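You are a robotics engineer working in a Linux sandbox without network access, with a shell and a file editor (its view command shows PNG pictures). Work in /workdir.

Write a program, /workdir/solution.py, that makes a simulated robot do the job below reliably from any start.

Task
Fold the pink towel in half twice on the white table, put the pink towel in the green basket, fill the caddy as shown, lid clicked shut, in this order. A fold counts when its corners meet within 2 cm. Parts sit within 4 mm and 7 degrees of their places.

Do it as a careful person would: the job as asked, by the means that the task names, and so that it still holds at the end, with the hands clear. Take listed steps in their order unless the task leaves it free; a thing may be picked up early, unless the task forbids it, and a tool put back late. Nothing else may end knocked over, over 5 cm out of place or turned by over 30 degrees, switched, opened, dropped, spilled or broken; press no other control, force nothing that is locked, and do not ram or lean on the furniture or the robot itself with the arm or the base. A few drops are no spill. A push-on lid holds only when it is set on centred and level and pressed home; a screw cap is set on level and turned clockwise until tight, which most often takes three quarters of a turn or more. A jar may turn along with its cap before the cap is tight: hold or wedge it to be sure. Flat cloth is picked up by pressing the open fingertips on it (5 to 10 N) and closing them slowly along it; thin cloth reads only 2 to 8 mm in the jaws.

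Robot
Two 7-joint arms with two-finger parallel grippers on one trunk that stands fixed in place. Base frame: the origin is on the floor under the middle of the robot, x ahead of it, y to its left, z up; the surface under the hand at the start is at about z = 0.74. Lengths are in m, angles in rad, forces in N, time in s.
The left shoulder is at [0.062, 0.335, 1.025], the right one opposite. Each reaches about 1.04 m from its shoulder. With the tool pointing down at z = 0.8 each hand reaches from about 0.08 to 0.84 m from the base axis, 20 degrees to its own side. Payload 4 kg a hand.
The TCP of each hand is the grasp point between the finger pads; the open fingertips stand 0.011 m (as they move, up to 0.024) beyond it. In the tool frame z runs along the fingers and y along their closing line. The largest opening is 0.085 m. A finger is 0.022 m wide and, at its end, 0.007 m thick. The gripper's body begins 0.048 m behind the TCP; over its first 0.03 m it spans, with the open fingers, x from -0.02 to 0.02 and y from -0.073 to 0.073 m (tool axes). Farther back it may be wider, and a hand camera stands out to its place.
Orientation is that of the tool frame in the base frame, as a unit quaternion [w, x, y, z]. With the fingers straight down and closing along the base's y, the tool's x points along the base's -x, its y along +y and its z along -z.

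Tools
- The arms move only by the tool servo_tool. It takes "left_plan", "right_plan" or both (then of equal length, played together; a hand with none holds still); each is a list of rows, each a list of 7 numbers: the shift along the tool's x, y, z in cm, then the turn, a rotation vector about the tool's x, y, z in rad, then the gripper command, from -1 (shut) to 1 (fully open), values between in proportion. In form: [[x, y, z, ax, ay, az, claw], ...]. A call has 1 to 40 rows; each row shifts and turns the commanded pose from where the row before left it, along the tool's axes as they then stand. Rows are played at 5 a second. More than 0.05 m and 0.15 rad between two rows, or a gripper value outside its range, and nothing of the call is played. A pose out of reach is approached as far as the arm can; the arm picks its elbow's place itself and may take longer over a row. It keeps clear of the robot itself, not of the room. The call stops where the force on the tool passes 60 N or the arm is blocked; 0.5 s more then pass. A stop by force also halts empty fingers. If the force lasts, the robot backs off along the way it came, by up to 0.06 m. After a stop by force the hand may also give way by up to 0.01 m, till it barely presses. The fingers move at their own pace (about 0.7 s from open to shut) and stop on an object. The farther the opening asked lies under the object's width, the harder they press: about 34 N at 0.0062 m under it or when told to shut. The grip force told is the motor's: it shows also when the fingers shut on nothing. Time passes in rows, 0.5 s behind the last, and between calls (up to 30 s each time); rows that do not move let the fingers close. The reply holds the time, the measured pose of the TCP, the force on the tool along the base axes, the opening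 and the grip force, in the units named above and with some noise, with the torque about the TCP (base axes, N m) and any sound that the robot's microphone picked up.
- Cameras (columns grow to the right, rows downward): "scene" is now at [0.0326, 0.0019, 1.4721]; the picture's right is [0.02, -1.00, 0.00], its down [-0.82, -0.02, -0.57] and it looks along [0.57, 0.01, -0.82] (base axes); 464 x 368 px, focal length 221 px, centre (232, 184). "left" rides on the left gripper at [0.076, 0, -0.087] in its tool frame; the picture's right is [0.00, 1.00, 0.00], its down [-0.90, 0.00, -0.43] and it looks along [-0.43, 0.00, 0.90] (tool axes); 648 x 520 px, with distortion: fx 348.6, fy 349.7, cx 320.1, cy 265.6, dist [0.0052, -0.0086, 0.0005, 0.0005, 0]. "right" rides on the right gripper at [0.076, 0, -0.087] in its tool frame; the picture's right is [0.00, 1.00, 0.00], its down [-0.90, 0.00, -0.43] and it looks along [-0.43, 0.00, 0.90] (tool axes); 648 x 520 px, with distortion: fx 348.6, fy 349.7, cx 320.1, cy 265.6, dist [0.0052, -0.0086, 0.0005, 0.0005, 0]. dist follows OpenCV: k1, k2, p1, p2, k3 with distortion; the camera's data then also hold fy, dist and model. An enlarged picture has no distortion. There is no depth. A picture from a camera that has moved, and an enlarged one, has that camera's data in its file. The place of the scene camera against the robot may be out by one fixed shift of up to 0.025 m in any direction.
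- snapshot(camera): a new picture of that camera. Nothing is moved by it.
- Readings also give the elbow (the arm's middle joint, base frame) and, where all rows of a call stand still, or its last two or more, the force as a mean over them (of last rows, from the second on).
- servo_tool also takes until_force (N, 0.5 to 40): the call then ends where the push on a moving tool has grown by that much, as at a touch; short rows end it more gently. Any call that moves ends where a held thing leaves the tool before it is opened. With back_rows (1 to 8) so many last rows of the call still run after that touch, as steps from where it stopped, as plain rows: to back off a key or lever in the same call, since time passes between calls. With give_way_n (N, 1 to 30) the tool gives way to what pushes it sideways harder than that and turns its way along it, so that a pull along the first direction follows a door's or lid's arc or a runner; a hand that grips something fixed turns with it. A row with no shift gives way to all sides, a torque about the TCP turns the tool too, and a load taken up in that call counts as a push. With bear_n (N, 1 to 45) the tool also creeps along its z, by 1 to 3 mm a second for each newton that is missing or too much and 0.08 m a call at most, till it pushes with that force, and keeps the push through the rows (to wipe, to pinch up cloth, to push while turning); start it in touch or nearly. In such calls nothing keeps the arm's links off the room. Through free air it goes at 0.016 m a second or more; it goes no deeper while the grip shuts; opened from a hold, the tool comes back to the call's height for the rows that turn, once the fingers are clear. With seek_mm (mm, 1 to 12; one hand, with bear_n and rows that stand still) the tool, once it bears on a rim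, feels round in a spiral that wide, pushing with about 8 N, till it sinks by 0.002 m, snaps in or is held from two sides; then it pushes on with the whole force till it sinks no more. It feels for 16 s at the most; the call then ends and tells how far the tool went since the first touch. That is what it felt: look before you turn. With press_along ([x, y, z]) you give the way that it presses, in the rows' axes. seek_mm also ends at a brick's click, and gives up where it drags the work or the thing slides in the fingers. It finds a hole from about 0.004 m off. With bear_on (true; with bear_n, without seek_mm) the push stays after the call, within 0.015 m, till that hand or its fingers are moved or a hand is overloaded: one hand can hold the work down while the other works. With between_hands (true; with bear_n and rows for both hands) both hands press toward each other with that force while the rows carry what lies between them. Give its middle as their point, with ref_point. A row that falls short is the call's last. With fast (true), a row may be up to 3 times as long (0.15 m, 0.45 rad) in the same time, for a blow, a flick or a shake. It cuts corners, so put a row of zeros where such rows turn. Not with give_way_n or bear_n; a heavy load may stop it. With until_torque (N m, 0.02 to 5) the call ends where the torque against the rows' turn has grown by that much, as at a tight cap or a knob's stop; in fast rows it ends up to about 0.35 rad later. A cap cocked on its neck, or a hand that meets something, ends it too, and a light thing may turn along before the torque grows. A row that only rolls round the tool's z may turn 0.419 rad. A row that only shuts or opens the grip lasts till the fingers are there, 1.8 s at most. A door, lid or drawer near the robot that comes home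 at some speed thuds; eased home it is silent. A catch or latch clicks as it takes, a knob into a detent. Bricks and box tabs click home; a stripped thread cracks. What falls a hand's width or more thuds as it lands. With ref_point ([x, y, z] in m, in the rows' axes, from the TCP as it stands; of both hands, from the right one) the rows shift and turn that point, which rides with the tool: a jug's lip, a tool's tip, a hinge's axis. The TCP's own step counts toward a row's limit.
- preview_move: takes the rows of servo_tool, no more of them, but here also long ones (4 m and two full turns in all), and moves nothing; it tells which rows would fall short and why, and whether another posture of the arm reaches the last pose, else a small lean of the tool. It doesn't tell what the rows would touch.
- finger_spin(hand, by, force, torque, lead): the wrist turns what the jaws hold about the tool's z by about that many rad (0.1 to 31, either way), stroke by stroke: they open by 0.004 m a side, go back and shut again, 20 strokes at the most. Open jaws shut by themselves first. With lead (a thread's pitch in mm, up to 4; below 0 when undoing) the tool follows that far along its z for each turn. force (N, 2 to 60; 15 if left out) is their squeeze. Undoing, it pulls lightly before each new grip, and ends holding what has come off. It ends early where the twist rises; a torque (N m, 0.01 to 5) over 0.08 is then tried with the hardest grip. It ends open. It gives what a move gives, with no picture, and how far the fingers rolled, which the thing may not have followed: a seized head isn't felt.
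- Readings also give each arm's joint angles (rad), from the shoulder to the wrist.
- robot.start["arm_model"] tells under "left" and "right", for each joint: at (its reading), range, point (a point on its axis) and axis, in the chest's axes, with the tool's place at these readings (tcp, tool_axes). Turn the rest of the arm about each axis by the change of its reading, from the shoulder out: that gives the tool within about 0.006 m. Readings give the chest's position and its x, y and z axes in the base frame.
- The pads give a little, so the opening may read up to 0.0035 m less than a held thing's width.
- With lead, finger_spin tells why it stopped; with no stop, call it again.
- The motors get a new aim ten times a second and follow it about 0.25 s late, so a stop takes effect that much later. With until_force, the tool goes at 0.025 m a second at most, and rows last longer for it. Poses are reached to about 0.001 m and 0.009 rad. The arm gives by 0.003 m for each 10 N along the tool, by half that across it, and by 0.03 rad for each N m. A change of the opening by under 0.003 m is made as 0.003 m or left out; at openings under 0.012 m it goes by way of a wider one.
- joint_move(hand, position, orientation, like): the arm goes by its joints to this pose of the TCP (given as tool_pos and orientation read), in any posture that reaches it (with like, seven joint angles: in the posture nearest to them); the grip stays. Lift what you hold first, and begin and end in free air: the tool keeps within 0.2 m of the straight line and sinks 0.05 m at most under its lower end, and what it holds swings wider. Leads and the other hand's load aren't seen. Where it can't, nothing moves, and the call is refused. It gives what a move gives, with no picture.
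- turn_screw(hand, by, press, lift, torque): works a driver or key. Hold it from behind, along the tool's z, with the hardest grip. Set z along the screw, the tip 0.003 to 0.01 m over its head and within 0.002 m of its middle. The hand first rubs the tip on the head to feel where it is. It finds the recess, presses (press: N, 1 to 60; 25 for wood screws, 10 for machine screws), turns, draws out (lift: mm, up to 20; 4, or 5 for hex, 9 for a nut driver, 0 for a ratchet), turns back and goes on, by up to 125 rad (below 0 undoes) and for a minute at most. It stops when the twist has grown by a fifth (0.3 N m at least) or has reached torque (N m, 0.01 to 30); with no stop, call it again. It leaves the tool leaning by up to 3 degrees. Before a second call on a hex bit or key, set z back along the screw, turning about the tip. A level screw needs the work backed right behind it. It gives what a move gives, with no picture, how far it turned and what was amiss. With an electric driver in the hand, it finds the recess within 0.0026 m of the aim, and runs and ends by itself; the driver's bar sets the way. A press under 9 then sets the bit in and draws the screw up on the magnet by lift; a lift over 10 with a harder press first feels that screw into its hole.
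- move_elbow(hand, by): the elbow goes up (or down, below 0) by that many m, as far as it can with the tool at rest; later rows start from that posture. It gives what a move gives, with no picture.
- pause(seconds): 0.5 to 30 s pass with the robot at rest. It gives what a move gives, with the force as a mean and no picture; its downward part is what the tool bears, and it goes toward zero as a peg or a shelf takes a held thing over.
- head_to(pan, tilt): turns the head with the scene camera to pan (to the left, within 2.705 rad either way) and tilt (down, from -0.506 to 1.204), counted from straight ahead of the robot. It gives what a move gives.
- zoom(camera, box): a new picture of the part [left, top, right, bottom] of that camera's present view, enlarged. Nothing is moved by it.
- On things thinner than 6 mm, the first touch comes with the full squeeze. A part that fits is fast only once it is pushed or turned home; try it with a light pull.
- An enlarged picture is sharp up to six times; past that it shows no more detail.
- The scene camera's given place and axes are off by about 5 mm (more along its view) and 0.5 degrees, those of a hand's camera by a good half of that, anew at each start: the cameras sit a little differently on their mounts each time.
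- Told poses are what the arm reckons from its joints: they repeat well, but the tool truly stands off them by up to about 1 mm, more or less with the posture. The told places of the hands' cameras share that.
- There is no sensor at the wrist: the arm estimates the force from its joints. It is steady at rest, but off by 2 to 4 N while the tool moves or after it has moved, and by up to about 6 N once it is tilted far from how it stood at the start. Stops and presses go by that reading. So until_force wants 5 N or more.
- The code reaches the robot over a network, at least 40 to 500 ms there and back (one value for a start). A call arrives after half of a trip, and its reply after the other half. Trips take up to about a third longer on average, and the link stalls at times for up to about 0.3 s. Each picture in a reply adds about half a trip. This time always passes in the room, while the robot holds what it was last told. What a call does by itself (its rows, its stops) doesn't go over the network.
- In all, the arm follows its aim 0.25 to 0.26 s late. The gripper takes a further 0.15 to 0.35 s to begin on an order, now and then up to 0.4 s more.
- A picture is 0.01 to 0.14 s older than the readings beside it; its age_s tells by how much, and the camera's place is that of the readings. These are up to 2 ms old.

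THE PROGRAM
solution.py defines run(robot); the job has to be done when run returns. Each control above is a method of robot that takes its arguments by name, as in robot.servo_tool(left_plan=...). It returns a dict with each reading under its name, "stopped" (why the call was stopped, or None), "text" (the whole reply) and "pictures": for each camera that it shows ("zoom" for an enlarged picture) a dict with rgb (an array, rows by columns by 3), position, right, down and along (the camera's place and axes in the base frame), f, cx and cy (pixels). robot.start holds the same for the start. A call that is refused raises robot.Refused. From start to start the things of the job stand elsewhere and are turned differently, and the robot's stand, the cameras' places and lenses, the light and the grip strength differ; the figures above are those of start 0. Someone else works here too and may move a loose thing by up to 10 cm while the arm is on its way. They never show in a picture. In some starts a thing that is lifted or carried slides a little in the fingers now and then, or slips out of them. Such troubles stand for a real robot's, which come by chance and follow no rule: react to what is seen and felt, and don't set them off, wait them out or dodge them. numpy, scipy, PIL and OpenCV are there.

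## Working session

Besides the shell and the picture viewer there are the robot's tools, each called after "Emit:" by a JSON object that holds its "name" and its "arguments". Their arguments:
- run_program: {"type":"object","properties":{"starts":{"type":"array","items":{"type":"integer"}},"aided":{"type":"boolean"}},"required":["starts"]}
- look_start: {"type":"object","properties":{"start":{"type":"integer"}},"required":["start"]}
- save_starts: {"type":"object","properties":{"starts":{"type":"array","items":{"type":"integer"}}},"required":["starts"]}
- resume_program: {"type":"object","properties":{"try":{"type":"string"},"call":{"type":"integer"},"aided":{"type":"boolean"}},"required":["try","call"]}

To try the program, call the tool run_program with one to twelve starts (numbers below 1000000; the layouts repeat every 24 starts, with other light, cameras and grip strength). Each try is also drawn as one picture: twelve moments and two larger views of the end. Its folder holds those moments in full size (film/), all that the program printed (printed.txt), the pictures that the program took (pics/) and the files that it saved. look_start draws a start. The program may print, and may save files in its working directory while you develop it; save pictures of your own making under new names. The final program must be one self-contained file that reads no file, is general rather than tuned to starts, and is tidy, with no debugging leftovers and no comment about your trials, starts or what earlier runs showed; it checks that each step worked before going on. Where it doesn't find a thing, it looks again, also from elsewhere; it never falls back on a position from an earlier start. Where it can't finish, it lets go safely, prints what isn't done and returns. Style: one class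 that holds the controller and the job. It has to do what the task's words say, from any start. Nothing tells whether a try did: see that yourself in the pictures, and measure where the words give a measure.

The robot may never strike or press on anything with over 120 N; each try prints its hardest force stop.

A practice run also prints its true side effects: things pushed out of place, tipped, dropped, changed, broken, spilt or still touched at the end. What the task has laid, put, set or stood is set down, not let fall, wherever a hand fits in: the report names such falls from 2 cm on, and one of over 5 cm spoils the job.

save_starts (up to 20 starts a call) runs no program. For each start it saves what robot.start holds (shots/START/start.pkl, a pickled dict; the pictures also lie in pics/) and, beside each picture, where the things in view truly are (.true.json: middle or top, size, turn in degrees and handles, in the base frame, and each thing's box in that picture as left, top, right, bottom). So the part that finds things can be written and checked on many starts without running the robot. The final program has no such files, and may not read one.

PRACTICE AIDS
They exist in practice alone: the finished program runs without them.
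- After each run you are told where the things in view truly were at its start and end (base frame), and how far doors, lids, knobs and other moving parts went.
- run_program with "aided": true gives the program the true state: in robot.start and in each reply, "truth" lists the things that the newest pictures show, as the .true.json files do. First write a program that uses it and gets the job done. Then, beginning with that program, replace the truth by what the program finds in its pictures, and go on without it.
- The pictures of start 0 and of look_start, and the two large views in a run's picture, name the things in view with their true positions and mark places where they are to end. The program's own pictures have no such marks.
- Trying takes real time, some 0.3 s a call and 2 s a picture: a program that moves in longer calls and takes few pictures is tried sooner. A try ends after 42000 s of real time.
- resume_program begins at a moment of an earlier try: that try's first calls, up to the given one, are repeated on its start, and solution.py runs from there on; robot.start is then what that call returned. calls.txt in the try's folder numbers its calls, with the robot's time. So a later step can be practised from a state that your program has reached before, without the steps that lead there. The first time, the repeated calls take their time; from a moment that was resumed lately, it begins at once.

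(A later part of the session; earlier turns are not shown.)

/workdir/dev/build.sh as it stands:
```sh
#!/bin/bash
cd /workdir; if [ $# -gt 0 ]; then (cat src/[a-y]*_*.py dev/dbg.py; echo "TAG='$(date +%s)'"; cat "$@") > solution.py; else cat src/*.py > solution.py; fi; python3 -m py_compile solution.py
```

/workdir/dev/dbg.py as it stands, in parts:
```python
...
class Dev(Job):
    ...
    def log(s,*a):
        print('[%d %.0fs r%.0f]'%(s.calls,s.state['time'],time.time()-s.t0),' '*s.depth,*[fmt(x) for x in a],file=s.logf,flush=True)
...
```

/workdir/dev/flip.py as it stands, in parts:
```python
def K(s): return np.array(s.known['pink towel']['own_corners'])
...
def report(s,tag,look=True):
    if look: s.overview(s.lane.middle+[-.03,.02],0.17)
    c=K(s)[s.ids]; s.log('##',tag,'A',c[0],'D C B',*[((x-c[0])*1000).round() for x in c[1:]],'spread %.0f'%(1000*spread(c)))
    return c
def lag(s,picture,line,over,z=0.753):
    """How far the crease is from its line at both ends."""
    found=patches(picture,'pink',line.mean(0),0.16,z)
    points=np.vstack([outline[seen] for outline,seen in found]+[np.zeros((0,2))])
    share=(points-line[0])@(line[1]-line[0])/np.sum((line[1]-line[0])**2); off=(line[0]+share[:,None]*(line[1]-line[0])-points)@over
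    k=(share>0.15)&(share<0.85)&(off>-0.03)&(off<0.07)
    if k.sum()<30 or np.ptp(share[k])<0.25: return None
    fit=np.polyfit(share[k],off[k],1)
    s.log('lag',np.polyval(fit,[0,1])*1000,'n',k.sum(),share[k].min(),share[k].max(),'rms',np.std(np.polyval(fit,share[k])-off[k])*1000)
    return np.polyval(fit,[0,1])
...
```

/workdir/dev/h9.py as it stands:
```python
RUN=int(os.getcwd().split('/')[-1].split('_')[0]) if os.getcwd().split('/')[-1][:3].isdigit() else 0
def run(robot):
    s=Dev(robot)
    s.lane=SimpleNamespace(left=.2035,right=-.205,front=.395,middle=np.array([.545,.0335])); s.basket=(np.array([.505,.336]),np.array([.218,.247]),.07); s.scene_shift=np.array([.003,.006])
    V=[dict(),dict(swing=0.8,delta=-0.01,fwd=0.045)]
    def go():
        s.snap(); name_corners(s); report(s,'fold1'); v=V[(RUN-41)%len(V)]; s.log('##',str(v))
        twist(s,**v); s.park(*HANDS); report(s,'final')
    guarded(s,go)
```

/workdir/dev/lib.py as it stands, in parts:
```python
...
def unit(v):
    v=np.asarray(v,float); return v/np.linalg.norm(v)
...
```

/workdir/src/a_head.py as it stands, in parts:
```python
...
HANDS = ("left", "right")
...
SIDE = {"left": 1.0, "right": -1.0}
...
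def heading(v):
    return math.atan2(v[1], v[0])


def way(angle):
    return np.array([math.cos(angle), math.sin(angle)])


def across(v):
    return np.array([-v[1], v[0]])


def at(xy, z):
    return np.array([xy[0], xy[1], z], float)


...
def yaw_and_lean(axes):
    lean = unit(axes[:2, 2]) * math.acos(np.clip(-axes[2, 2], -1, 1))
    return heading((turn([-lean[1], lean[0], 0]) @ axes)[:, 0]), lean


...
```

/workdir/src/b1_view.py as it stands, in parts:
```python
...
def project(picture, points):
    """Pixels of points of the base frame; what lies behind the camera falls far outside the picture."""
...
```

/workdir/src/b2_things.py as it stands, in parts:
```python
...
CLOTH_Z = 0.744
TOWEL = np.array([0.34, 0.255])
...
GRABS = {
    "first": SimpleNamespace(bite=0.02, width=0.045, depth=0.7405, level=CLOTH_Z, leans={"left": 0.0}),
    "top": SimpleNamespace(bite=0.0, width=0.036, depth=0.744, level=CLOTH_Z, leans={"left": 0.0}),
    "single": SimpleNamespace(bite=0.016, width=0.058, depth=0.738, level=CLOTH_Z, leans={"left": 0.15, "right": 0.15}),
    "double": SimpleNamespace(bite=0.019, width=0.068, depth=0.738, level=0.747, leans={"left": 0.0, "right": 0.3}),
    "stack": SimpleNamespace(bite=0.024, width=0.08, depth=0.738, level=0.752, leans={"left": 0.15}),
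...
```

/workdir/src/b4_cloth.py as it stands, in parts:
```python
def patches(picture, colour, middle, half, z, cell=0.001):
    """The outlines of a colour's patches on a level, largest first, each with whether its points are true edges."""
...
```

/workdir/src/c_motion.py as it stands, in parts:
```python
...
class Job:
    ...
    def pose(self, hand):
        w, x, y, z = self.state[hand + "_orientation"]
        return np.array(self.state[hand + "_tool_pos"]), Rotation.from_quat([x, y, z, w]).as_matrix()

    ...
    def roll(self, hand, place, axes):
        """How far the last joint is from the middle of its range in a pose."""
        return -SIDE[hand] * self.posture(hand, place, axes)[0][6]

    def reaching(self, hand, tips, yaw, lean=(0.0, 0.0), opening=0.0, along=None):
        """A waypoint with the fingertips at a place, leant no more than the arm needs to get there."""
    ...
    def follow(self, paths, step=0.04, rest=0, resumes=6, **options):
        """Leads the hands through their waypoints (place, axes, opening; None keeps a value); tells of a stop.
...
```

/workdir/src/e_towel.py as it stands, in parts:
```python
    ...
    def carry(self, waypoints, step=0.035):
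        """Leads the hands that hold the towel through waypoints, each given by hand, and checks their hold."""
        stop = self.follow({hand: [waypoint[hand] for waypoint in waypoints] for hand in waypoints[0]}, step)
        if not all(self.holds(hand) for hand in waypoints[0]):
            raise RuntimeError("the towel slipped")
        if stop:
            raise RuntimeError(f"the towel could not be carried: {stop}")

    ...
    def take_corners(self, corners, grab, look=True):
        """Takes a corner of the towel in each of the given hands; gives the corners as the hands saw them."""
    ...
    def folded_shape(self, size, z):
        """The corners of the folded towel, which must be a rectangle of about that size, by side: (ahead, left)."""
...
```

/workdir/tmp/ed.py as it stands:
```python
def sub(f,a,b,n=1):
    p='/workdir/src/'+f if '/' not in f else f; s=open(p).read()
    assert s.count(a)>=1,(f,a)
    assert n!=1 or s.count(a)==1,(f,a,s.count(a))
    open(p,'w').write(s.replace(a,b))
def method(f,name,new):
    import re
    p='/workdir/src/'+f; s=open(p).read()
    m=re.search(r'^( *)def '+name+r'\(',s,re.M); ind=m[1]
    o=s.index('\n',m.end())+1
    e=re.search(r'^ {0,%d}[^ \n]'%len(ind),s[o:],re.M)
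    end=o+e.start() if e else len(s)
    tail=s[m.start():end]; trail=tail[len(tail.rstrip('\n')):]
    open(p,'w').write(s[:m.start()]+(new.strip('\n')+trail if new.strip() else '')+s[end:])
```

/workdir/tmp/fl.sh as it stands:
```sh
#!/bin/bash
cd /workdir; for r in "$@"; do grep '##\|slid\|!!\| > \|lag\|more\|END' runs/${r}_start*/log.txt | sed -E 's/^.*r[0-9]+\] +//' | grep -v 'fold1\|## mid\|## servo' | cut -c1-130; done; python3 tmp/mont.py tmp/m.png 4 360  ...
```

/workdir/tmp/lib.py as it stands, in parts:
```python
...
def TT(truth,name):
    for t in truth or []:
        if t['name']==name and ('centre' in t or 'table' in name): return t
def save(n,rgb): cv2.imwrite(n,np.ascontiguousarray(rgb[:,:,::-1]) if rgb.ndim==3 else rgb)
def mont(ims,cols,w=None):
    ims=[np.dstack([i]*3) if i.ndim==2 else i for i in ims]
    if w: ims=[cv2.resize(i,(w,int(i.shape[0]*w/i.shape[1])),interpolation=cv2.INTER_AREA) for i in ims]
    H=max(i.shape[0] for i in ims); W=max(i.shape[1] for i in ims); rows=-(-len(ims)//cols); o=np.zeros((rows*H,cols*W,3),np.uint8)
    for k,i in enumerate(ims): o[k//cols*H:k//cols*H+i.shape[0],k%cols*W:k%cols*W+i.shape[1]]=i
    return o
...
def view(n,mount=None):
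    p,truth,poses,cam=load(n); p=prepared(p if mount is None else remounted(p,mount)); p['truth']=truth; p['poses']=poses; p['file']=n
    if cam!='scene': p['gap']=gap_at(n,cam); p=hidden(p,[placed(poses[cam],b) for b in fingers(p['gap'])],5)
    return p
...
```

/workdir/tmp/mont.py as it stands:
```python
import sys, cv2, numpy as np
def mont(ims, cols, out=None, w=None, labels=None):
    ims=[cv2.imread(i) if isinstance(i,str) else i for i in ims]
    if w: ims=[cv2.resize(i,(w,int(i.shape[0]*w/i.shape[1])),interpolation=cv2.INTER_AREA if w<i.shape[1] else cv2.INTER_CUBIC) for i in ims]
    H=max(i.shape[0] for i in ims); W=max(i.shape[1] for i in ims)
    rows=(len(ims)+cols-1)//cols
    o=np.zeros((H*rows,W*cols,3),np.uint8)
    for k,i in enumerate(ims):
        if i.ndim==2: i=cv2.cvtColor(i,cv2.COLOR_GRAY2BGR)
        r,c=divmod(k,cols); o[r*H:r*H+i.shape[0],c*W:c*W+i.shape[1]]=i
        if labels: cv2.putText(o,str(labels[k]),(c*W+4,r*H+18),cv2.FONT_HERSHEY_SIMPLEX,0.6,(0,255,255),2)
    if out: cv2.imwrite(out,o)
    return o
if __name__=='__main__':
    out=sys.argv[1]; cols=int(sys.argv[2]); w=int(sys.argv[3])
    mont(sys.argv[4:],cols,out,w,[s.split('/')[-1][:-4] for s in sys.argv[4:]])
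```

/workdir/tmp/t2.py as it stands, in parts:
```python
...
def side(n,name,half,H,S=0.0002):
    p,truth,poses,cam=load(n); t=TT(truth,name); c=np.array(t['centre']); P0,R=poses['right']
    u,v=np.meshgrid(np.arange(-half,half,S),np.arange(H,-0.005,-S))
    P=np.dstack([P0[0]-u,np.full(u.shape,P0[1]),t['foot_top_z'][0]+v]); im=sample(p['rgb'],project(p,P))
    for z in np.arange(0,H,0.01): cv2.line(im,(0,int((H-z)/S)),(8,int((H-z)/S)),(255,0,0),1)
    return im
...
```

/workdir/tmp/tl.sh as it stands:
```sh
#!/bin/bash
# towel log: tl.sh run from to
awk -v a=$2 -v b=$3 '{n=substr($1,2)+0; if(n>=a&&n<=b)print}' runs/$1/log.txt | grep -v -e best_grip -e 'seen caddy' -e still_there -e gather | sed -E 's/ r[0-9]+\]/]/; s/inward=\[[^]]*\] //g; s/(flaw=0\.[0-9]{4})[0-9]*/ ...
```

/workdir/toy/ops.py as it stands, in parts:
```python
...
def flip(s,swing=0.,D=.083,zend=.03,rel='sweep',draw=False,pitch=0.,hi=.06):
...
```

View /workdir/tmp/m.png

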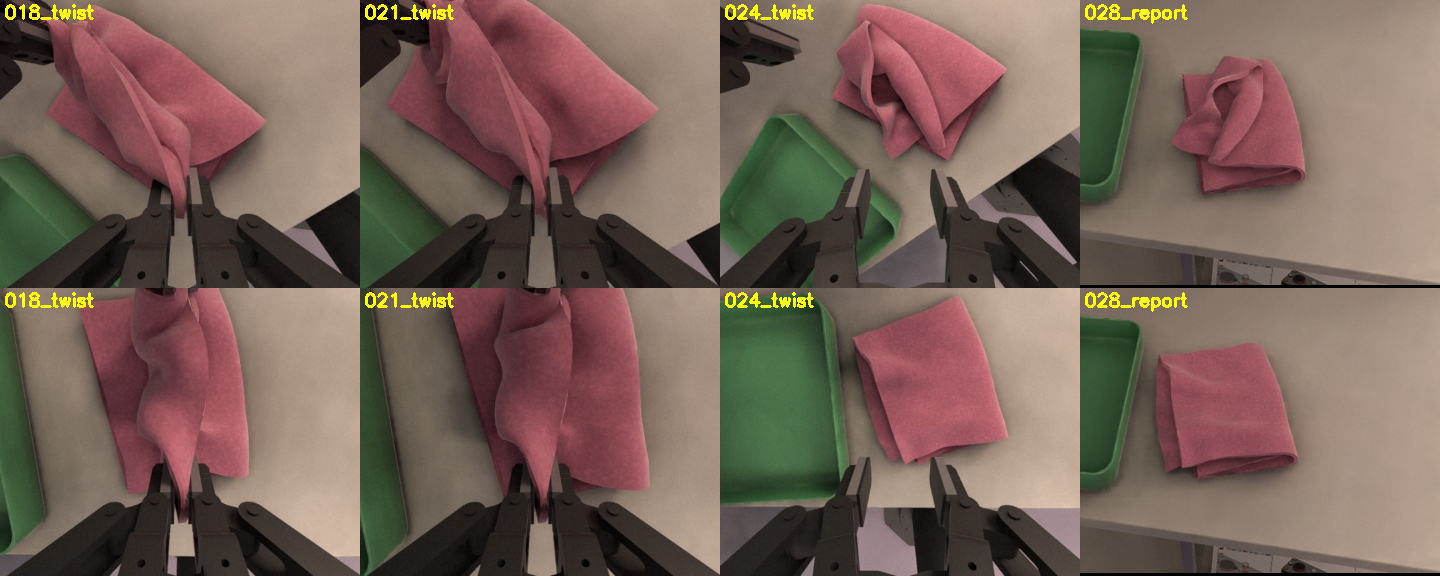

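```bash
cd /workdir && cat >> src/b4_cloth.py <<'E'


def border(picture, start, end, reach, z):
    """The towel's straight edge near the line from start to end, with the cloth on its right: two points, or None."""
    along = unit(end - start)
    points = []
    for outline, seen in patches(picture, "pink", (start + end) / 2, math.dist(start, end) / 2 + reach + 0.02, z):
        tangents = (np.roll(outline, 4, 0) - np.roll(outline, -4, 0)) * np.sign(cv2.contourArea(np.float32(outline), True))
        share, aside = (outline - start) @ along / math.dist(start, end), (outline - start) @ across(along)
        keep = seen & (np.abs(share - 0.5) < 0.5) & (np.abs(aside) < reach)
        points += list(np.column_stack([share, aside])[keep & (tangents @ along > 0.85 * np.linalg.norm(tangents, axis=1))])
    if len(points) < 20:
        return None
    share, aside = np.transpose(points)
    fit = optimize.least_squares(lambda ends: np.append(np.interp(share, [0, 1], ends) - aside, 0.05 * np.diff(ends)),
                                 [np.median(aside)] * 2, loss="cauchy", f_scale=0.002)
    return np.array([start, end]) + np.outer(fit.x, across(along))
E
cat > tmp/t20.py <<'E'
exec(open('/workdir/tmp/lib.py').read())
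ims=[]
for n in sys.argv[1:]:
    p=view(n); K=np.array(TT(p['truth'],'pink towel')['own_corners']); A=K[2,:2]; f=way(0.15); o=across(f)
    L=border(p,A+0.015*f,A+0.14*f,0.04,0.747); C=border(p,A+0.14*f-0.13*o,A+0.015*f-0.13*o,0.05,0.754); N=border(p,A-0.12*o,A,0.025,0.745)
    print(n[-26:],'A',A,'L',L.ravel(),'yaw %.3f'%heading(L[1]-L[0]),'W',(L-C[::-1])@across(unit(L[1]-L[0]))*1000,'N',None if N is None else N.ravel())
    im=p['rgb'].copy()
    for l,z in ((L,.747),(C,.754),(N,.745)):
        if l is not None: q=project(p,[at(x,z) for x in l]).astype(int); cv2.line(im,tuple(q[0]),tuple(q[1]),(0,255,255),1)
    ims.append(im)
save('tmp/m.png',mont(ims,4,400))
E
python3 tmp/t20.py runs/042_start9/my/0{16,18,21,24}_twist.png
```

```text
42_start9/my/016_twist.png A [0.444 0.118] L [0.4589 0.1195 0.5813 0.1462] yaw 0.214 W [116.8183 121.6468] N [ 0.4618 -0.0007  0.4412  0.1176]
42_start9/my/018_twist.png A [0.444 0.118] L [0.4589 0.1196 0.5813 0.1462] yaw 0.214 W [116.618  123.3382] N [ 0.4619 -0.0007  0.4419  0.1177]
42_start9/my/021_twist.png A [0.441 0.119] L [0.4558 0.1212 0.5775 0.1525] yaw 0.252 W [110.7682 120.0868] N [ 0.4561 -0.0001  0.4597  0.1218]Traceback (most recent call last):
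  File "/workdir/tmp/t20.py", line 6, in <module>
    print(n[-26:],'A',A,'L',L.ravel(),'yaw %.3f'%heading(L[1]-L[0]),'W',(L-C[::-1])@across(unit(L[1]-L[0]))*1000,'N',None if N is None else N.ravel())
                            ^^^^^^^
AttributeError: 'NoneType' object has no attribute 'ravel'
```

View /workdir/tmp/m.png

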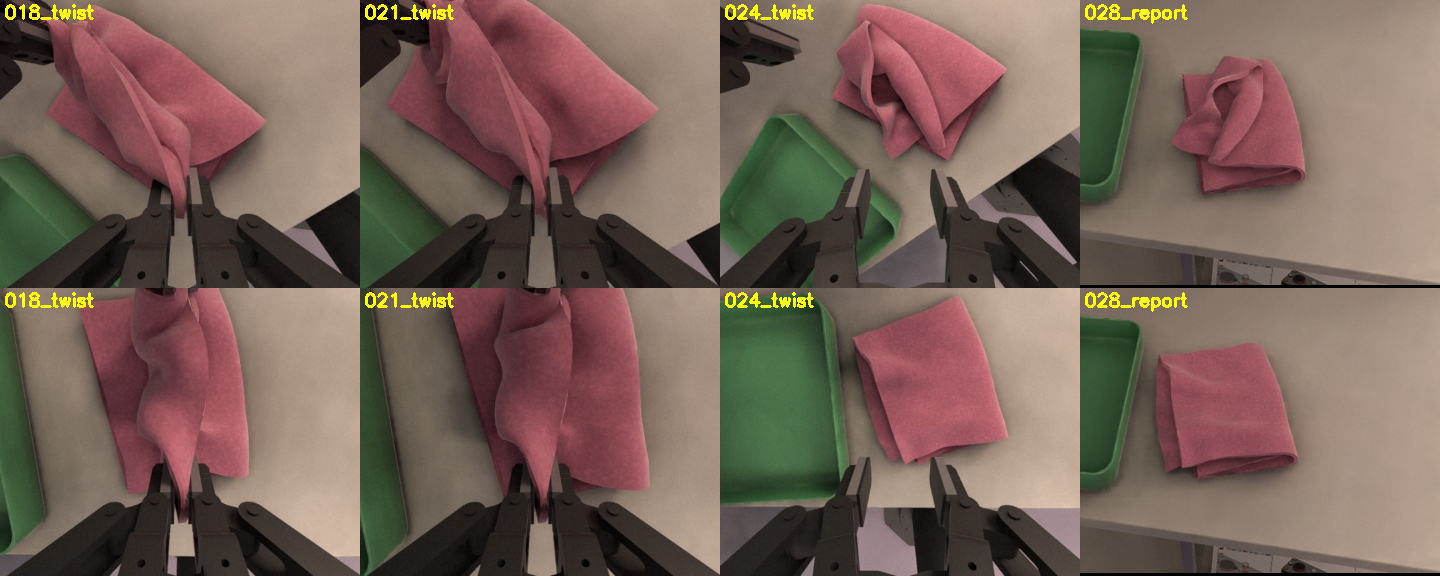

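```bash
cd /workdir && python3 - <<'E'
s=open('dev/flip.py').read()
s=s[:s.index('def lag(')]+'''
def lower_half(s,half,tag):
    """The lying half's near left corner, its heading, and its width up to the crease at both ends."""
    picture=s.picture('right'); ahead=way(half.yaw); over=across(ahead)
    edge=border(picture,half.corner+0.015*ahead,half.corner+0.14*ahead,half.doubt,0.747)
    if edge is None: s.log('no edge'); return None
    half.yaw=heading(edge[1]-edge[0]); ahead=way(half.yaw); over=across(ahead); half.corner=edge[0]-0.015*ahead; half.doubt=0.02
    near=border(picture,half.corner-0.12*over,half.corner,0.025,0.745)
    if near is not None: half.corner=half.corner+ahead*((near.mean(0)-half.corner)@ahead)
    crease=border(picture,edge[1]-0.135*over,edge[0]-0.135*over,0.045,0.754)
    W=None if crease is None else (edge-crease[::-1])@over
    s.log('lag',tag,half.corner,'yaw',half.yaw,'W',None if W is None else W*1000,'near',near is not None)
    return W
def twist(s,swing=math.pi/4,zend=0.764,zs=0.795,short=0.08,bite=0.019,fwd=0.055,delta=-0.003,last=0.024,o1=0.016,o2=0.025):
    shape = s.folded_shape(TOWEL * [0.5, 1], CLOTH_Z + 0.004)
    s.facing = {"left": math.pi, "right": 0.0}
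    s.take_corners({hand: shape[SIDE[hand], -1] for hand in HANDS}, SimpleNamespace(**{**vars(GRABS["double"]),'bite':bite}))
    st = {hand: (s.tips(hand), *yaw_and_lean(s.pose(hand)[1])) for hand in HANDS}
    over = unit(sum(side[1] * corner.tip for side, corner in shape.items())); yaw0=heading(over)-math.pi/2
    half=SimpleNamespace(corner=shape[-1,1].tip-0.02*over,yaw=yaw0,doubt=0.04)
    want=np.array([math.dist(shape[k,1].tip,shape[k,-1].tip)/2+delta for k in (-1,1)]); s.log('want',want)
    X={h:(st[h][0][:2]-shape[-1,-1].tip)@way(yaw0)-0.004*SIDE[h] for h in HANDS}; Y={h:short for h in HANDS}
    def W(hand,along,z,share=1,opening=0.,apart=0.):
        tips,yaw,lean=st[hand]; ahead=way(half.yaw)
        if hand=='right': lean=lean+min(1,2*share)*(0.3*ahead-lean)
        return s.reaching(hand,at(half.corner+(X[hand]+apart*SIDE[hand])*ahead+(along-Y[hand])*across(ahead),z),yaw+(half.yaw-yaw0+SIDE[hand]*swing)*share,lean,opening)
    a0=short-(half.corner-st['right'][0][:2])@over
    s.carry([{h:W(h,a,z,k) for h in HANDS} for a,z,k in ((a0+0.015,.77,0),(a0+.055,.8,.3),(-.04,.81,.7),(-.012,zs+.005,1))],0.02)
    lower_half(s,half,'first')
    for i in range(3):
        s.carry([{h:W(h,0,zs) for h in HANDS}],0.015)
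        w=lower_half(s,half,'servo'); report(s,'servo',False)
        if w is None: break
        e=np.clip(2*(w-want),-.02,.02)
        if np.abs(e).max()<0.005 or i==2: break
        Y['right']-=e[0]; Y['left']-=e[1]; s.log('more',Y)
    s.carry([{h:W(h,last,zend) for h in HANDS}],0.01)
    lower_half(s,SimpleNamespace(**vars(half)),'held'); report(s,'held',False)
    s.follow({h:[W(h,last+.001,zend,1,o1)] for h in HANDS},rest=2)
    s.follow({h:[W(h,last+fwd/2,zend+.005,1,o2),W(h,last+fwd,zend+.025,1,o2+.01),W(h,last+fwd,zend+.1,1,o2+.01,.01)] for h in HANDS},step=0.01)
    lower_half(s,half,'end'); report(s,'end',False)
'''
open('dev/flip.py','w').write(s)
exec(open('tmp/ed.py').read())
sub('dev/h9.py',"V=[dict(),dict(swing=0.8,delta=-0.01,fwd=0.045)]","V=[dict()]")
E
dev/build.sh dev/flip.py dev/h9.py && python3 tmp/names.py
```

```text
undefined set()
unknown attrs set()
unused {'on_plane', 'TAG'} {'work'}
```

Emit:
{"name": "resume_program", "arguments": {"try": "026_start9", "call": 92, "aided": true}}

```text
start 9: the program ran to its end; ended at 267 s after 31 calls; force stops 1, the hardest at 63 N; side effects: none; picture: runs/043_start9/film.png
truly, at the start (base frame, m): pink towel middle [0.523, -0.013, 0.76], its own corners [[0.555, -0.006, 0.743], [0.455, 0.068, 0.746], [0.465, -0.153, 0.743], [0.629, -0.038, 0.806]], 37% lying open; white table top [0.78, -0.31, 0.74], turned -90.0 degrees; green basket top [0.505, 0.333, 0.744], turned -86.0 degrees; wash caddy middle [0.641, -0.076, 0.758], turned -145.0 degrees; blue soap dish middle [0.481, -0.28, 0.754], turned -103.0 degrees; yellow soap middle [0.456, -0.39, 0.757], turned -103.0 degrees; red tooth mug middle [0.676, -0.297, 0.788], turned -130.0 degrees; toothpaste tube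 middle [0.674, -0.391, 0.806], turned -39.0 degrees; wooden comb middle [0.6, -0.425, 0.819], turned -103.0 degrees; orange toothbrush middle [0.649, -0.452, 0.833], turned -103.0 degrees; soap dish lid middle [0.578, -0.294, 0.755], turned 168.0 degrees; grey toiletries tray middle [0.561, -0.355, 0.762], turned -103.0 degrees; green basket middle [0.505, 0.333, 0.76], turned -86.0 degrees
truly, at the end (base frame, m): pink towel middle [0.521, 0.096, 0.754], its own corners [[0.436, 0.13, 0.778], [0.431, 0.122, 0.749], [0.431, 0.125, 0.743], [0.433, 0.109, 0.765]], 27% lying open; green basket top [0.505, 0.333, 0.744], turned -86.0 degrees; blue soap dish middle [0.481, -0.28, 0.754], turned -103.0 degrees; orange toothbrush middle [0.649, -0.452, 0.833], turned -103.0 degrees; soap dish lid middle [0.578, -0.294, 0.755], turned 168.0 degrees; green basket middle [0.505, 0.333, 0.76], turned -86.0 degrees; wash caddy leaflet middle [0.92, -0.036, 0.873], turned -88.0 degrees
```

```bash
cd /workdir; tmp/fl.sh 043
```

```text
## {}
lag first [0.4403 0.1128] yaw 0.2181 W [127.6 129.8] near True
lag servo [0.4388 0.1128] yaw 0.2187 W [122.8 121.9] near True
more {left:0.09199 right:0.09048}
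lag servo [0.4447 0.1134] yaw 0.2201 W [129.6 123.5] near True
more {left:0.1006 right:0.08739}
lag servo [0.4451 0.1139] yaw 0.2219 W [127.7 123.2] near True
lag held [0.4441 0.1182] yaw 0.2163 W [122.6 121.8] near False
## held A [0.442 0.121 0.743] D C B [0 -3 6] [21 -70 46] [22 -67 20] spread 73
## end A [0.431 0.125 0.743] D C B [0 -3 6] [5 5 35] [2 -16 22] spread 21
> servo_tool left hand out of reach, approached as far as the arm can: row 2 (row 2: the arm would meet the other arm; shor
> move_elbow left hand out of reach, approached as far as the arm can: row 1
> joint_move stopped (left hand): the force on the tool passed its limit at 63 N (the readings are from after the stop) (ha
## final A [0.431 0.125 0.743] D C B [0 -3 6] [5 5 35] [2 -16 22] spread 21
```

View /workdir/tmp/m.png

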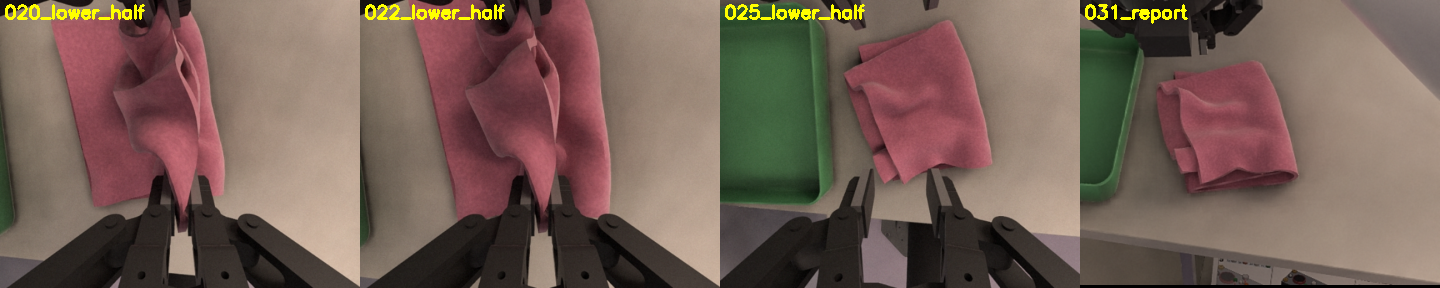

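```bash
cd /workdir
tmp/tl.sh 036_start8 30 118 150 | cut -c1-170 | head -50; echo; tmp/tl.sh 036_start17 50 118 150 | head -30
```

```text
[33 65s] > servo_tool stopped in row 14 (right hand): the force on the tool changed by as much as was asked; the commanded pose now 
[37 73s] slide_basket 0.01059
[45 92s] TOWEL [0.637 -0.004 0.743] [0.524 0.063 0.746] [0.547 -0.153 0.773] [0.712 -0.018 0.749] top 0.803 SPREAD 0.2172
[45 92s] find_basket ([0.5255 0.2631] [0.218 0.248] 0) (0.522 0.26 0.76)
[45 92s] mark_lane 0.1391 -0.2139 0.4165 [0.5665 -0.0494]
[45 92s] lift_towel
[50 101s] !! seen_anew RuntimeError("the towel's corner is gone")
[50 101s] !! take_corners RuntimeError("the towel's corner is gone")
[50 101s] hands_free
[56 114s] !! seen_anew RuntimeError("the towel's corner is gone")
[56 114s] !! take_corners RuntimeError("the towel's corner is gone")
[56 114s] hands_free
[59 120s] lift_anywhere A
[63 129s] > servo_tool stopped in row 8 (left hand): the force on the tool changed by as much as was asked; the commanded pose now li
[64 137s] take_corners {left:<tip=[0.6118 -0.0139] inward=[0 -1]>} gaps (0.0072) ([0.6116 -0.0135 0.7491])
[65 141s] carry (0.0059) ([0.4955 0.1686 1.189])
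[65 141s] move_caddy
[65 141s] pick caddy
[69 148s] TOWEL [0.549 0.199 1.089] [0.44 0.185 0.984] [0.504 0.131 0.935] [0.489 0.247 1.017] top 1.209 SPREAD 0.117
[73 155s] TOWEL [0.549 0.199 1.089] [0.44 0.185 0.984] [0.504 0.132 0.935] [0.489 0.248 1.017] top 1.209 SPREAD 0.117
[73 155s] close_in caddy 0 -> None [0.6467 -0.1096 0.8187]
[77 163s] TOWEL [0.549 0.199 1.089] [0.441 0.185 0.984] [0.504 0.131 0.935] [0.489 0.247 1.017] top 1.209 SPREAD 0.117
[81 172s] TOWEL [0.549 0.199 1.089] [0.44 0.185 0.984] [0.504 0.132 0.935] [0.489 0.247 1.017] top 1.209 SPREAD 0.116
[81 172s] close_in caddy 0 -> None [0.6487 -0.1106 0.8193]
[85 180s] TOWEL [0.549 0.199 1.089] [0.44 0.185 0.984] [0.504 0.131 0.935] [0.489 0.248 1.017] top 1.209 SPREAD 0.118
[89 189s] TOWEL [0.548 0.199 1.089] [0.44 0.185 0.984] [0.504 0.131 0.935] [0.489 0.248 1.017] top 1.209 SPREAD 0.118
[89 189s] close_in caddy 0.004 -> None [0.649 -0.1114 0.8196]
[93 197s] TOWEL [0.549 0.199 1.089] [0.441 0.185 0.984] [0.504 0.131 0.935] [0.489 0.248 1.017] top 1.209 SPREAD 0.118
[97 205s] TOWEL [0.549 0.199 1.089] [0.44 0.185 0.984] [0.504 0.131 0.935] [0.489 0.248 1.018] top 1.209 SPREAD 0.118
[97 205s] close_in caddy -0.004 -> None [0.6487 -0.11 0.8194]
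[105 222s] TOWEL [0.548 0.199 1.089] [0.44 0.185 0.984] [0.504 0.131 0.935] [0.488 0.248 1.018] top 1.209 SPREAD 0.1181
[105 222s] close_in caddy 0 -> None [0.6491 -0.1099 0.8192]
[113 238s] close_in caddy 0 -> None [0.6484 -0.1113 0.8193]
[113 238s] !! pick RuntimeError('the caddy could not be gripped')
[113 238s] !! move_caddy RuntimeError('the caddy could not be gripped')
[113 238s] hands_free
[116 259s] > servo_tool stopped in row 5 (left hand): the force on the tool changed by as much as was asked; the commanded pose now li
[118 263s] hands_free

[53 120s] TOWEL [0.375 0.433 0.804] [0.346 0.542 0.901] [0.384 0.513 1.202] [0.378 0.507 0.973] top 1.202 SPREAD 0.1128
[53 120s] close_in caddy 0 -> None [0.5303 0.274 0.8214]
[65 144s] close_in caddy 0 -> None [0.5301 0.2724 0.8191]
[69 152s] TOWEL [0.375 0.433 0.804] [0.346 0.542 0.901] [0.384 0.513 1.202] [0.379 0.507 0.973] top 1.202 SPREAD 0.1128
[77 166s] close_in caddy 0.004 -> None [0.5295 0.2693 0.8206]
[87 186s] > servo_tool stopped in row 7 (right hand): the force on the tool changed by as much as was asked; the commanded pose now l
[88 188s] close_in caddy -0.004 -> None [0.5295 0.2772 0.8497]
[96 206s] TOWEL [0.375 0.433 0.804] [0.346 0.542 0.901] [0.384 0.513 1.202] [0.379 0.506 0.973] top 1.202 SPREAD 0.1128
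[100 212s] close_in caddy 0 -> None [0.5292 0.2726 0.8185]
[108 229s] close_in caddy 0 -> None [0.5304 0.2736 0.8222]
[108 229s] !! pick RuntimeError('the caddy could not be gripped')
[108 229s] !! move_caddy RuntimeError('the caddy could not be gripped')
[108 229s] hands_free
[110 247s] > servo_tool stopped in row 40 (left hand): the force on the tool changed by as much as was asked; the commanded pose now l
[112 250s] hands_free
```

```bash
cd /workdir && cat src/f_parts.py
```

```text
    # ------------------------------------------------------------------ taking and moving things

    def ground(self, key, xy):
        """The height at which a thing's foot stands at a place."""
        if key in PARTS and self.caddy is not None and math.dist(seated(PARTS[key], self.caddy)[0][:2], xy[:2]) < 0.02:
            return TABLE_Z + PARTS[key].seat
        on_tray = key in PARTS and np.all(np.abs(placed(inverse(self.tray), at(xy, 0))[:2]) < TRAY / 2)
        return TRAY_Z if on_tray else TABLE_Z

    def surroundings(self, key):
        """Points on every thing but one, by thing."""
        poses = {**self.loose, **{other: seated(PARTS[other], self.caddy) for other in self.filled}}
        return {other: placed(pose, skin(THINGS[other])) for other, pose in poses.items() if other != key}

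    def seen(self, key, pictures, half):
        """A thing's pose near where it was last seen, or None if the pictures don't bear one out."""
        near = self.loose[key][0]
        if key == "caddy":
            pose, share, count = find_caddy(pictures, near, half)
            return pose if share > 0.45 and count > 70 else None
        part = PARTS[key]
        pose, belief = find_part(part, pictures, near, half, self.ground(key, near))
        if belief < 0.25:
            return None
        yaw, sway = heading(pose[1][:, 0]), 0.015 * (key == "comb")
        if part.nestle:
            yaw = heading((self.tray if self.ground(key, pose[0]) == TRAY_Z else self.loose[key])[1][:, 0])
        return part_fit(part, pictures, standing(pose[0], self.ground(key, pose[0]), yaw),
                        (0.003, 0.003, 0, sway, sway, 0.1 * (part.turns == 2)), reaches=(6, 4, 3, 3))[0]

    def best_grip(self, key):
        """How the fingers have most room round a thing: their turn against it, their waypoint, the nearest neighbour."""
        thing, pose = THINGS[key], self.loose[key]
        others = {other: columns(points) for other, points in self.surroundings(key).items()
                  if np.linalg.norm((points - pose[0])[:, :2], axis=1).min() < 0.14}
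        options = []
        for angle, offset, slack, pitch in itertools.product(
                thing.facing + np.linspace(0, 2 * math.pi, thing.turns or 16, endpoint=False),
                (0, 0.012, -0.012) if thing.turns == 2 else (0,), (0.024, 0.012),
                (0, 0.2, -0.2, 0.4, -0.4) if thing.turns == 2 else (0,)):
            yaw, tips = heading(pose[1][:, 0]) + angle, placed(pose, [offset, 0, thing.grip])
            lifted = self.reaching("right", tips + 0.06 * UP, yaw, pitch * way(yaw), thing.width, way(yaw))[:2]
            tilt, roll = np.linalg.norm(lifted[1][:2, 2]), abs(self.roll("right", *lifted))
            grip = (tips + 0.011 * tilt * UP - fingertip(thing.width) * lifted[1][:, 2], lifted[1],
                    min(thing.width + slack, FULL_OPENING))
            space, neighbour = min([(0.01, "")] + [(room(*grip, points), other) for other, points in others.items()])
            cost = (0.3 * abs(offset) - 0.2 * slack - space + 0.025 * tilt + 0.0003 * roll
                    + max(self.posture("right", *lifted)[1], 0) + 0.2 * max(roll - WRIST_ROLL, 0))
            options.append(SimpleNamespace(cost=cost, angle=angle, grip=grip, space=space, neighbour=neighbour))
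        return min(options, key=lambda option: option.cost)

    def locate(self, key):
        """Looks at a thing from the side on which the fingers will close, and from further sides if need be."""
        pose = self.loose[key]
        outward = heading(pose[0] - self.shoulder["right"])
        yaw = outward + wrap(heading(self.best_grip(key).grip[1][:, 1]) - outward, math.pi)
        for distance, angle, half in ((0.3, yaw, 0.13), (0.4, outward, 0.22), (0.4, outward + 1.2, 0.3)):
            picture = self.look("right", pose[0] + 0.5 * THINGS[key].grip * UP, distance, angle,
                                -0.2 * (key == "tube"))
            found = self.seen(key, [picture], half)
            if found is not None:
                self.loose[key] = found
                return [picture]
        raise RuntimeError(f"the {THINGS[key].name} does not stand where it can be seen")

    def close_in(self, key, aside):
        """Brings the open fingers down round a thing; gives its turn against them, or None if it isn't between them."""
        pictures = self.locate(key)
        plan = self.best_grip(key)
        if plan.space < 0.002 and plan.neighbour in ("mug", "tube") and plan.neighbour in self.loose:
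            self.set_aside(plan.neighbour)
            return None
        place, axes, opening = plan.grip
        over = max(skin(THINGS[key])[:, 2].max() - THINGS[key].grip + 0.035, 0.07) * UP
        self.swing("right", place + over, axes, opening)
        self.follow({"right": [self.within_reach(place + over, axes)]}, step=0.03)
        pictures.append(self.picture("right"))
        found = self.seen(key, pictures, 0.015)
        if found is None or math.dist(found[0][:2], self.loose[key][0][:2]) > 0.015:
            return None
        if THINGS[key].turns == 0:
            found = (found[0], self.loose[key][1])
        self.loose[key] = found
        plan = self.best_grip(key)
        place, axes, opening = plan.grip
        place = place + aside * axes[:, 1]
        self.follow({"right": [self.within_reach(place + over, axes, opening), (place + over - 0.025 * UP, axes, None)]})
        self.move("right", place, step=0.005, until_force=8)
        if self.pose("right")[0][2] - place[2] < 0.007 and self.still_there(key, self.loose[key], pictures[-1]):
            return plan.angle
        self.shift("right", over, step=0.02)
        return None

    def still_there(self, key, pose, before):
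        """Whether a new picture shows a thing in its pose about as plainly as an earlier one did."""
        picture = self.picture("right")
        if key == "caddy":
            found, share, _ = caddy_fit([picture], pose)
            return share > 0.3 and math.dist(found[0], pose[0]) < 0.008
        others = [placed(seated(PARTS[other], self.caddy), piece) for other in self.filled if other == "comb"
                  for piece in PARTS[other].pieces]
        poses = [(pose[0] + aside * self.pose("right")[1][:, 1], pose[1]) for aside in (-0.002, 0.0, 0.002)]
        now, then = (max(likeness(PARTS[key], [view], near) for near in poses)
                     for view in (hidden(picture, others), hidden(before, others)))
        return now > min(0.2, 0.5 * then - 0.1)

    def pick(self, key):
        """Takes a thing in the right hand and lifts it; gives its pose in the tool frame."""
        thing = THINGS[key]
        for aside in (0.0, 0.0, 0.004, -0.004, 0.0, 0.0):
            angle = self.close_in(key, aside)
            if angle is None:
                continue
            self.move("right", opening=0.0, rest=1)
            gripped_at = self.pose("right")
            place, axes = composed(inverse(gripped_at), self.loose[key])
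            if abs(self.gap("right") - thing.width) < 0.006:
                self.shift("right", 0.06 * UP, step=0.015)
            if self.gap("right") > 0.4 * thing.width and self.pose("right")[0][2] - self.loose[key][0][2] > thing.grip + 0.04:
                pitch = math.atan2(-axes[0, 2], -axes[2, 2])
                square = turn([0, pitch, 0]) @ tool_axes(0) @ turn([0, 0, -(thing.facing if key in PARTS else angle)])
                held = (place + thing.grip * axes[:, 2]) * [1, 0, 1] - thing.grip * square[:, 2], square
                self.loose[key] = composed(gripped_at, held)
                return held
            self.release(key)
        raise RuntimeError(f"the {thing.name} could not be gripped")

    def within_reach(self, place, axes, opening=None):
        """A waypoint of the right hand, leant a little if the arm doesn't reach it as it is."""
        opening = self.opening["right"] if opening is None else opening
        return self.reaching("right", place + fingertip(opening) * axes[:, 2], *yaw_and_lean(axes), opening)

    def bring(self, key, held, pose, **options):
        """Takes the held thing to a pose, or till it touches, and checks that it is still in the hand."""
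        self.follow({"right": [self.within_reach(*composed(pose, inverse(held)))]}, **options)
        if self.gap("right") < 0.4 * THINGS[key].width:
            self.loose[key] = standing(composed(self.pose("right"), held)[0], TABLE_Z, heading(pose[1][:, 0]))
            raise RuntimeError(f"the {THINGS[key].name} slipped")

    def convey(self, key, held, goal):
        """Carries the held thing over all that stands on the way, to above a goal."""
        start = composed(self.pose("right"), held)
        points = np.vstack([start[0], goal[0], *self.surroundings(key).values()])
        line = np.linspace(start[0], goal[0], 20)
        near = np.linalg.norm(points[:, None, :2] - line[:, :2], axis=2).min(1) < 0.1 + 0.08 * (key == "caddy")
        height = points[near, 2].max() + 0.025
        inward = 0.08 * (key == "caddy") * unit((self.shoulder["right"] - start[0]) * [1, 0, 0])
        self.bring(key, held, (at(start[0] + inward, height), start[1]), step=0.03)
        self.bring(key, held, (at(goal[0], height), goal[1]))

    def release(self, key):
        self.move("right", opening=min(THINGS[key].width + 0.016, FULL_OPENING), rest=1)
        self.shift("right", 0.07 * UP, step=0.02)

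    def set_down(self, key, held, goal):
        self.convey(key, held, goal)
        self.bring(key, held, (goal[0] + 0.05 * UP, goal[1]))
        self.bring(key, held, (goal[0] - 0.005 * UP, goal[1]), step=0.004, until_force=7 + 3 * (key == "caddy"))
        self.release(key)
        self.loose[key] = goal

    def with_retries(self, key, step):
        """Picks a thing up and does a step with it; where that fails, the thing goes back and is picked up anew."""
        for _ in range(5):
            held = self.pick(key)
            origin = self.loose[key]
            try:
                return step(held)
            except RuntimeError as setback:
                print("Trying again:", setback)
                if self.holds("right"):
                    self.set_down(key, held, origin)
                self.hands_free()
        raise RuntimeError(f"the {THINGS[key].name} is not in its place")

    def set_aside(self, key):
        """Stands a part on the free table behind the caddy's place."""
        spots = [self.caddy_spot + [0.15, aside] for aside in (0.08, -0.02)]
        others = np.vstack(list(self.surroundings(key).values()) or [[0, 0, 0]])[:, :2]
        spot = max(spots, key=lambda xy: min(np.linalg.norm(others - xy, axis=1).min(), 0.09))
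        self.with_retries(key, lambda held: self.set_down(key, held, standing(spot, TABLE_Z, -math.pi / 2)))

    def clear_lane(self):
        """Makes room for the towel: parts that stand in the lane go aside, and the basket back by a little."""
        for key in ("mug", "tube"):
            if key in self.loose and self.loose[key][0][1] > self.lane.middle[1] - 0.27:
                self.set_aside(key)
        self.park("right")
        lack = TOWEL[1] + sum(LANE_MARGINS) + 0.035 - (self.lane.left - self.lane.right)
        return self.slide_basket(min(lack, 0.095)) if lack > 0.005 else 0.0

    def slide_basket(self, by):
        """Pushes the basket to the left or the right, with both fingers against its inner wall; gives how far it went."""
        middle, size, yaw = self.basket
        side = across(way(yaw)) * np.sign(by)
        wall = middle + side * (size[1] / 2 - 0.018)
        start, end = (self.reaching("left", at(place, RIM_Z - 0.012), yaw - math.pi / 2, 0.35 * side * (by > 0),
                                    FULL_OPENING)
                      for place in (wall - 0.012 * side, wall + [0, by]))
        self.swing("left", *start)
        self.move("left", start[0] + 0.04 * UP, start[1])
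        if self.move("left", *start, step=0.005, until_force=8) is None:
            self.move("left", *end, step=0.005, until_force=15)
        self.shift("left", at(-0.006 * side, 0.06), step=0.02)
        self.find_basket(middle + [0, by])
        self.mark_lane()
        return self.basket[0][1] - middle[1]

    def move_caddy(self):
        """Takes the caddy from behind the towel to the free end of the table, where it is filled."""
        self.loose["caddy"] = standing(self.in_lane(0.22, -0.03), TABLE_Z, 0.0)
        goal = standing(self.caddy_spot, TABLE_Z, -math.pi / 2)
        self.with_retries("caddy", lambda held: self.set_down("caddy", held, goal))
        self.park("right")

    # ------------------------------------------------------------------ filling the caddy

    def measure_caddy(self):
        """Finds the caddy exactly, and how the right camera sits on its mount, from three sides."""
        self.locate("caddy")
        pose = self.loose["caddy"]
        pictures = [self.look("right", pose[0] + CADDY[2] * UP, 0.25, yaw, 0.3) for yaw in (math.pi / 2, 0, -math.pi / 2)]
        pose, mount, share, _ = fitted(pictures, caddy_matches, (at(pose[0], TABLE_Z), pose[1]),
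                                       (0.005, 0.005, 0, 0, 0, 0.05), mount_doubt=(0.003,) * 3 + (0.005,) * 3)
        if share < 0.5:
            raise RuntimeError("the caddy's edges are not clear")
        self.caddy = self.loose["caddy"] = pose
        self.mount["right"] += mount

    def watch_caddy(self, picture):
        """Notes where the caddy is now; it looks all over the picture if the caddy has moved."""
        pose, share, count = caddy_fit([picture], self.caddy, self.filled)
        if share < 0.5:
            pose, share, count = max((pose, share, count), find_caddy([picture], self.caddy[0], 0.12, self.filled),
                                     key=lambda candidate: candidate[1] * candidate[2])
        if share < 0.35 or count < 20:
            return False
        self.caddy = self.loose["caddy"] = (at(pose[0], TABLE_Z), pose[1])
        return True

    def in_hand(self, key, held):
        """The held part's pose in the tool frame as a new picture shows it, which also shows the caddy."""
        part, picture, tool = PARTS[key], self.picture("right"), self.pose("right")
        before = [placed(seated(PARTS[other], self.caddy), piece) for other in self.filled for piece in PARTS[other].pieces
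                  if (PARTS[other].place - part.place) @ way(part.facing) > 0.02]
        slid, shifted = (part_fit(part, [hidden(picture, before)], composed(tool, held),
                                  (play, 0.0005, 0.004, 0.003, 0.006 * (part.grip > 0.05), 0.01),
                                  pivot=tool, reaches=(14, 8, 5, 3, 3)) for play in (0.0, 0.005))
        pose, _, share, _ = shifted if shifted[2] > slid[2] + 0.15 else slid
        self.watch_caddy(hidden(picture, [placed(pose, piece) for piece in part.pieces], 6))
        return composed(inverse(tool), pose) if share > 0.3 else held, picture

    def over_place(self, key, height, ahead=0.0, aside=0.0):
        """The pose of a part over its place in the caddy; ahead counts towards the camera."""
        part = PARTS[key]
        return composed(self.caddy, (at(part.place + ahead * way(part.facing) + [0, aside], height),
                                     turn([-0.012 * part.nestle, 0, 0])))

    def insert(self, key, held):
        """Sets the held part into its place; where it meets the rim, it is lifted and tried a little further on."""
        part = PARTS[key]
        self.convey(key, held, self.over_place(key, 0.07))
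        for height in (0.05, 0.016):
            held = self.in_hand(key, held)[0]
            self.bring(key, held, self.over_place(key, max(composed(self.pose("right"), held)[0][2] - TABLE_Z - 0.02, 0)))
            self.bring(key, held, self.over_place(key, part.rim + height), step=0.005 + 0.02 * (height > 0.02))
        for ahead in (0.0, 0.0, 0.002, -0.002, 0.004, -0.004, 0.006, -0.006):
            held = self.in_hand(key, held)[0]
            self.bring(key, held, self.over_place(key, part.rim + 0.01, ahead), step=0.004)
            if part.nestle:
                self.bring(key, held, self.over_place(key, part.seat + 0.012, ahead), step=0.002, until_force=7)
            if not part.nestle or composed(self.pose("right"), held)[0][2] < TABLE_Z + part.seat + 0.016:
                if part.nestle:
                    self.bring(key, held, self.over_place(key, part.seat + 0.011, ahead, 0.0022 * part.nestle))
                self.bring(key, held, self.over_place(key, part.seat - 0.008, ahead, 0.0022 * part.nestle),
                           step=0.002, until_force=7)
                held, picture = self.in_hand(key, held)
                if composed(self.pose("right"), held)[0][2] < TABLE_Z + (part.rim + part.seat) / 2:
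                    self.release(key)
                    return picture
            self.bring(key, held, self.over_place(key, part.rim + 0.016, ahead), step=0.005)
        raise RuntimeError(f"the {part.name} does not go in")

    def press_lid(self):
        """Presses the lid home with the fingertips, till it clicks."""
        self.move("right", opening=0.02)
        place, axes, _ = self.reaching("right", self.over_place("lid", PARTS["lid"].seat + 0.029)[0],
                                       heading(self.caddy[1][:, 0]), opening=0.02)
        self.move("right", place, axes, step=0.02)
        self.move("right", place - 0.025 * UP, step=0.001, until_force=40)
        if "snap" not in self.heard:
            self.move("right", place - 0.022 * UP, step=0.001)
        self.move("right", place + 0.06 * UP, step=0.02)
        self.move("right", place + 0.06 * UP)
        if "snap" not in self.heard:
            raise RuntimeError("the lid did not click")

    def check_seat(self, key, before):
        """Checks that a part that was let go has stayed in its place, and measures those that have play there."""
        part = PARTS[key]
        goal = self.loose[key] = seated(part, self.caddy)
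        if not self.still_there(key, goal, before):
            raise RuntimeError(f"the {part.name} does not sit in its place")
        if part.cover == 1:
            pose, _, share, _ = part_fit(part, [self.picture("right")], goal, (0.004, 0.004, 0, 0, 0, 0.1 * part.turns))
            if share > 0.5 and (math.dist(pose[0], goal[0]) > 0.0037 or pose[1][:, 0] @ goal[1][:, 0] < math.cos(0.11)):
                self.loose[key] = pose
                raise RuntimeError(f"the {part.name} sits askew")

    def fill(self, key):
        def step(held):
            self.heard = ""
            self.check_seat(key, self.insert(key, held))
            if key == "lid":
                self.press_lid()

        if key not in self.loose and self.find_parts([key], self.tray[0][:2], 0.3):
            raise RuntimeError(f"the {PARTS[key].name} is not to be found")
        self.with_retries(key, step)
        del self.loose[key]
        self.filled.append(key)
```

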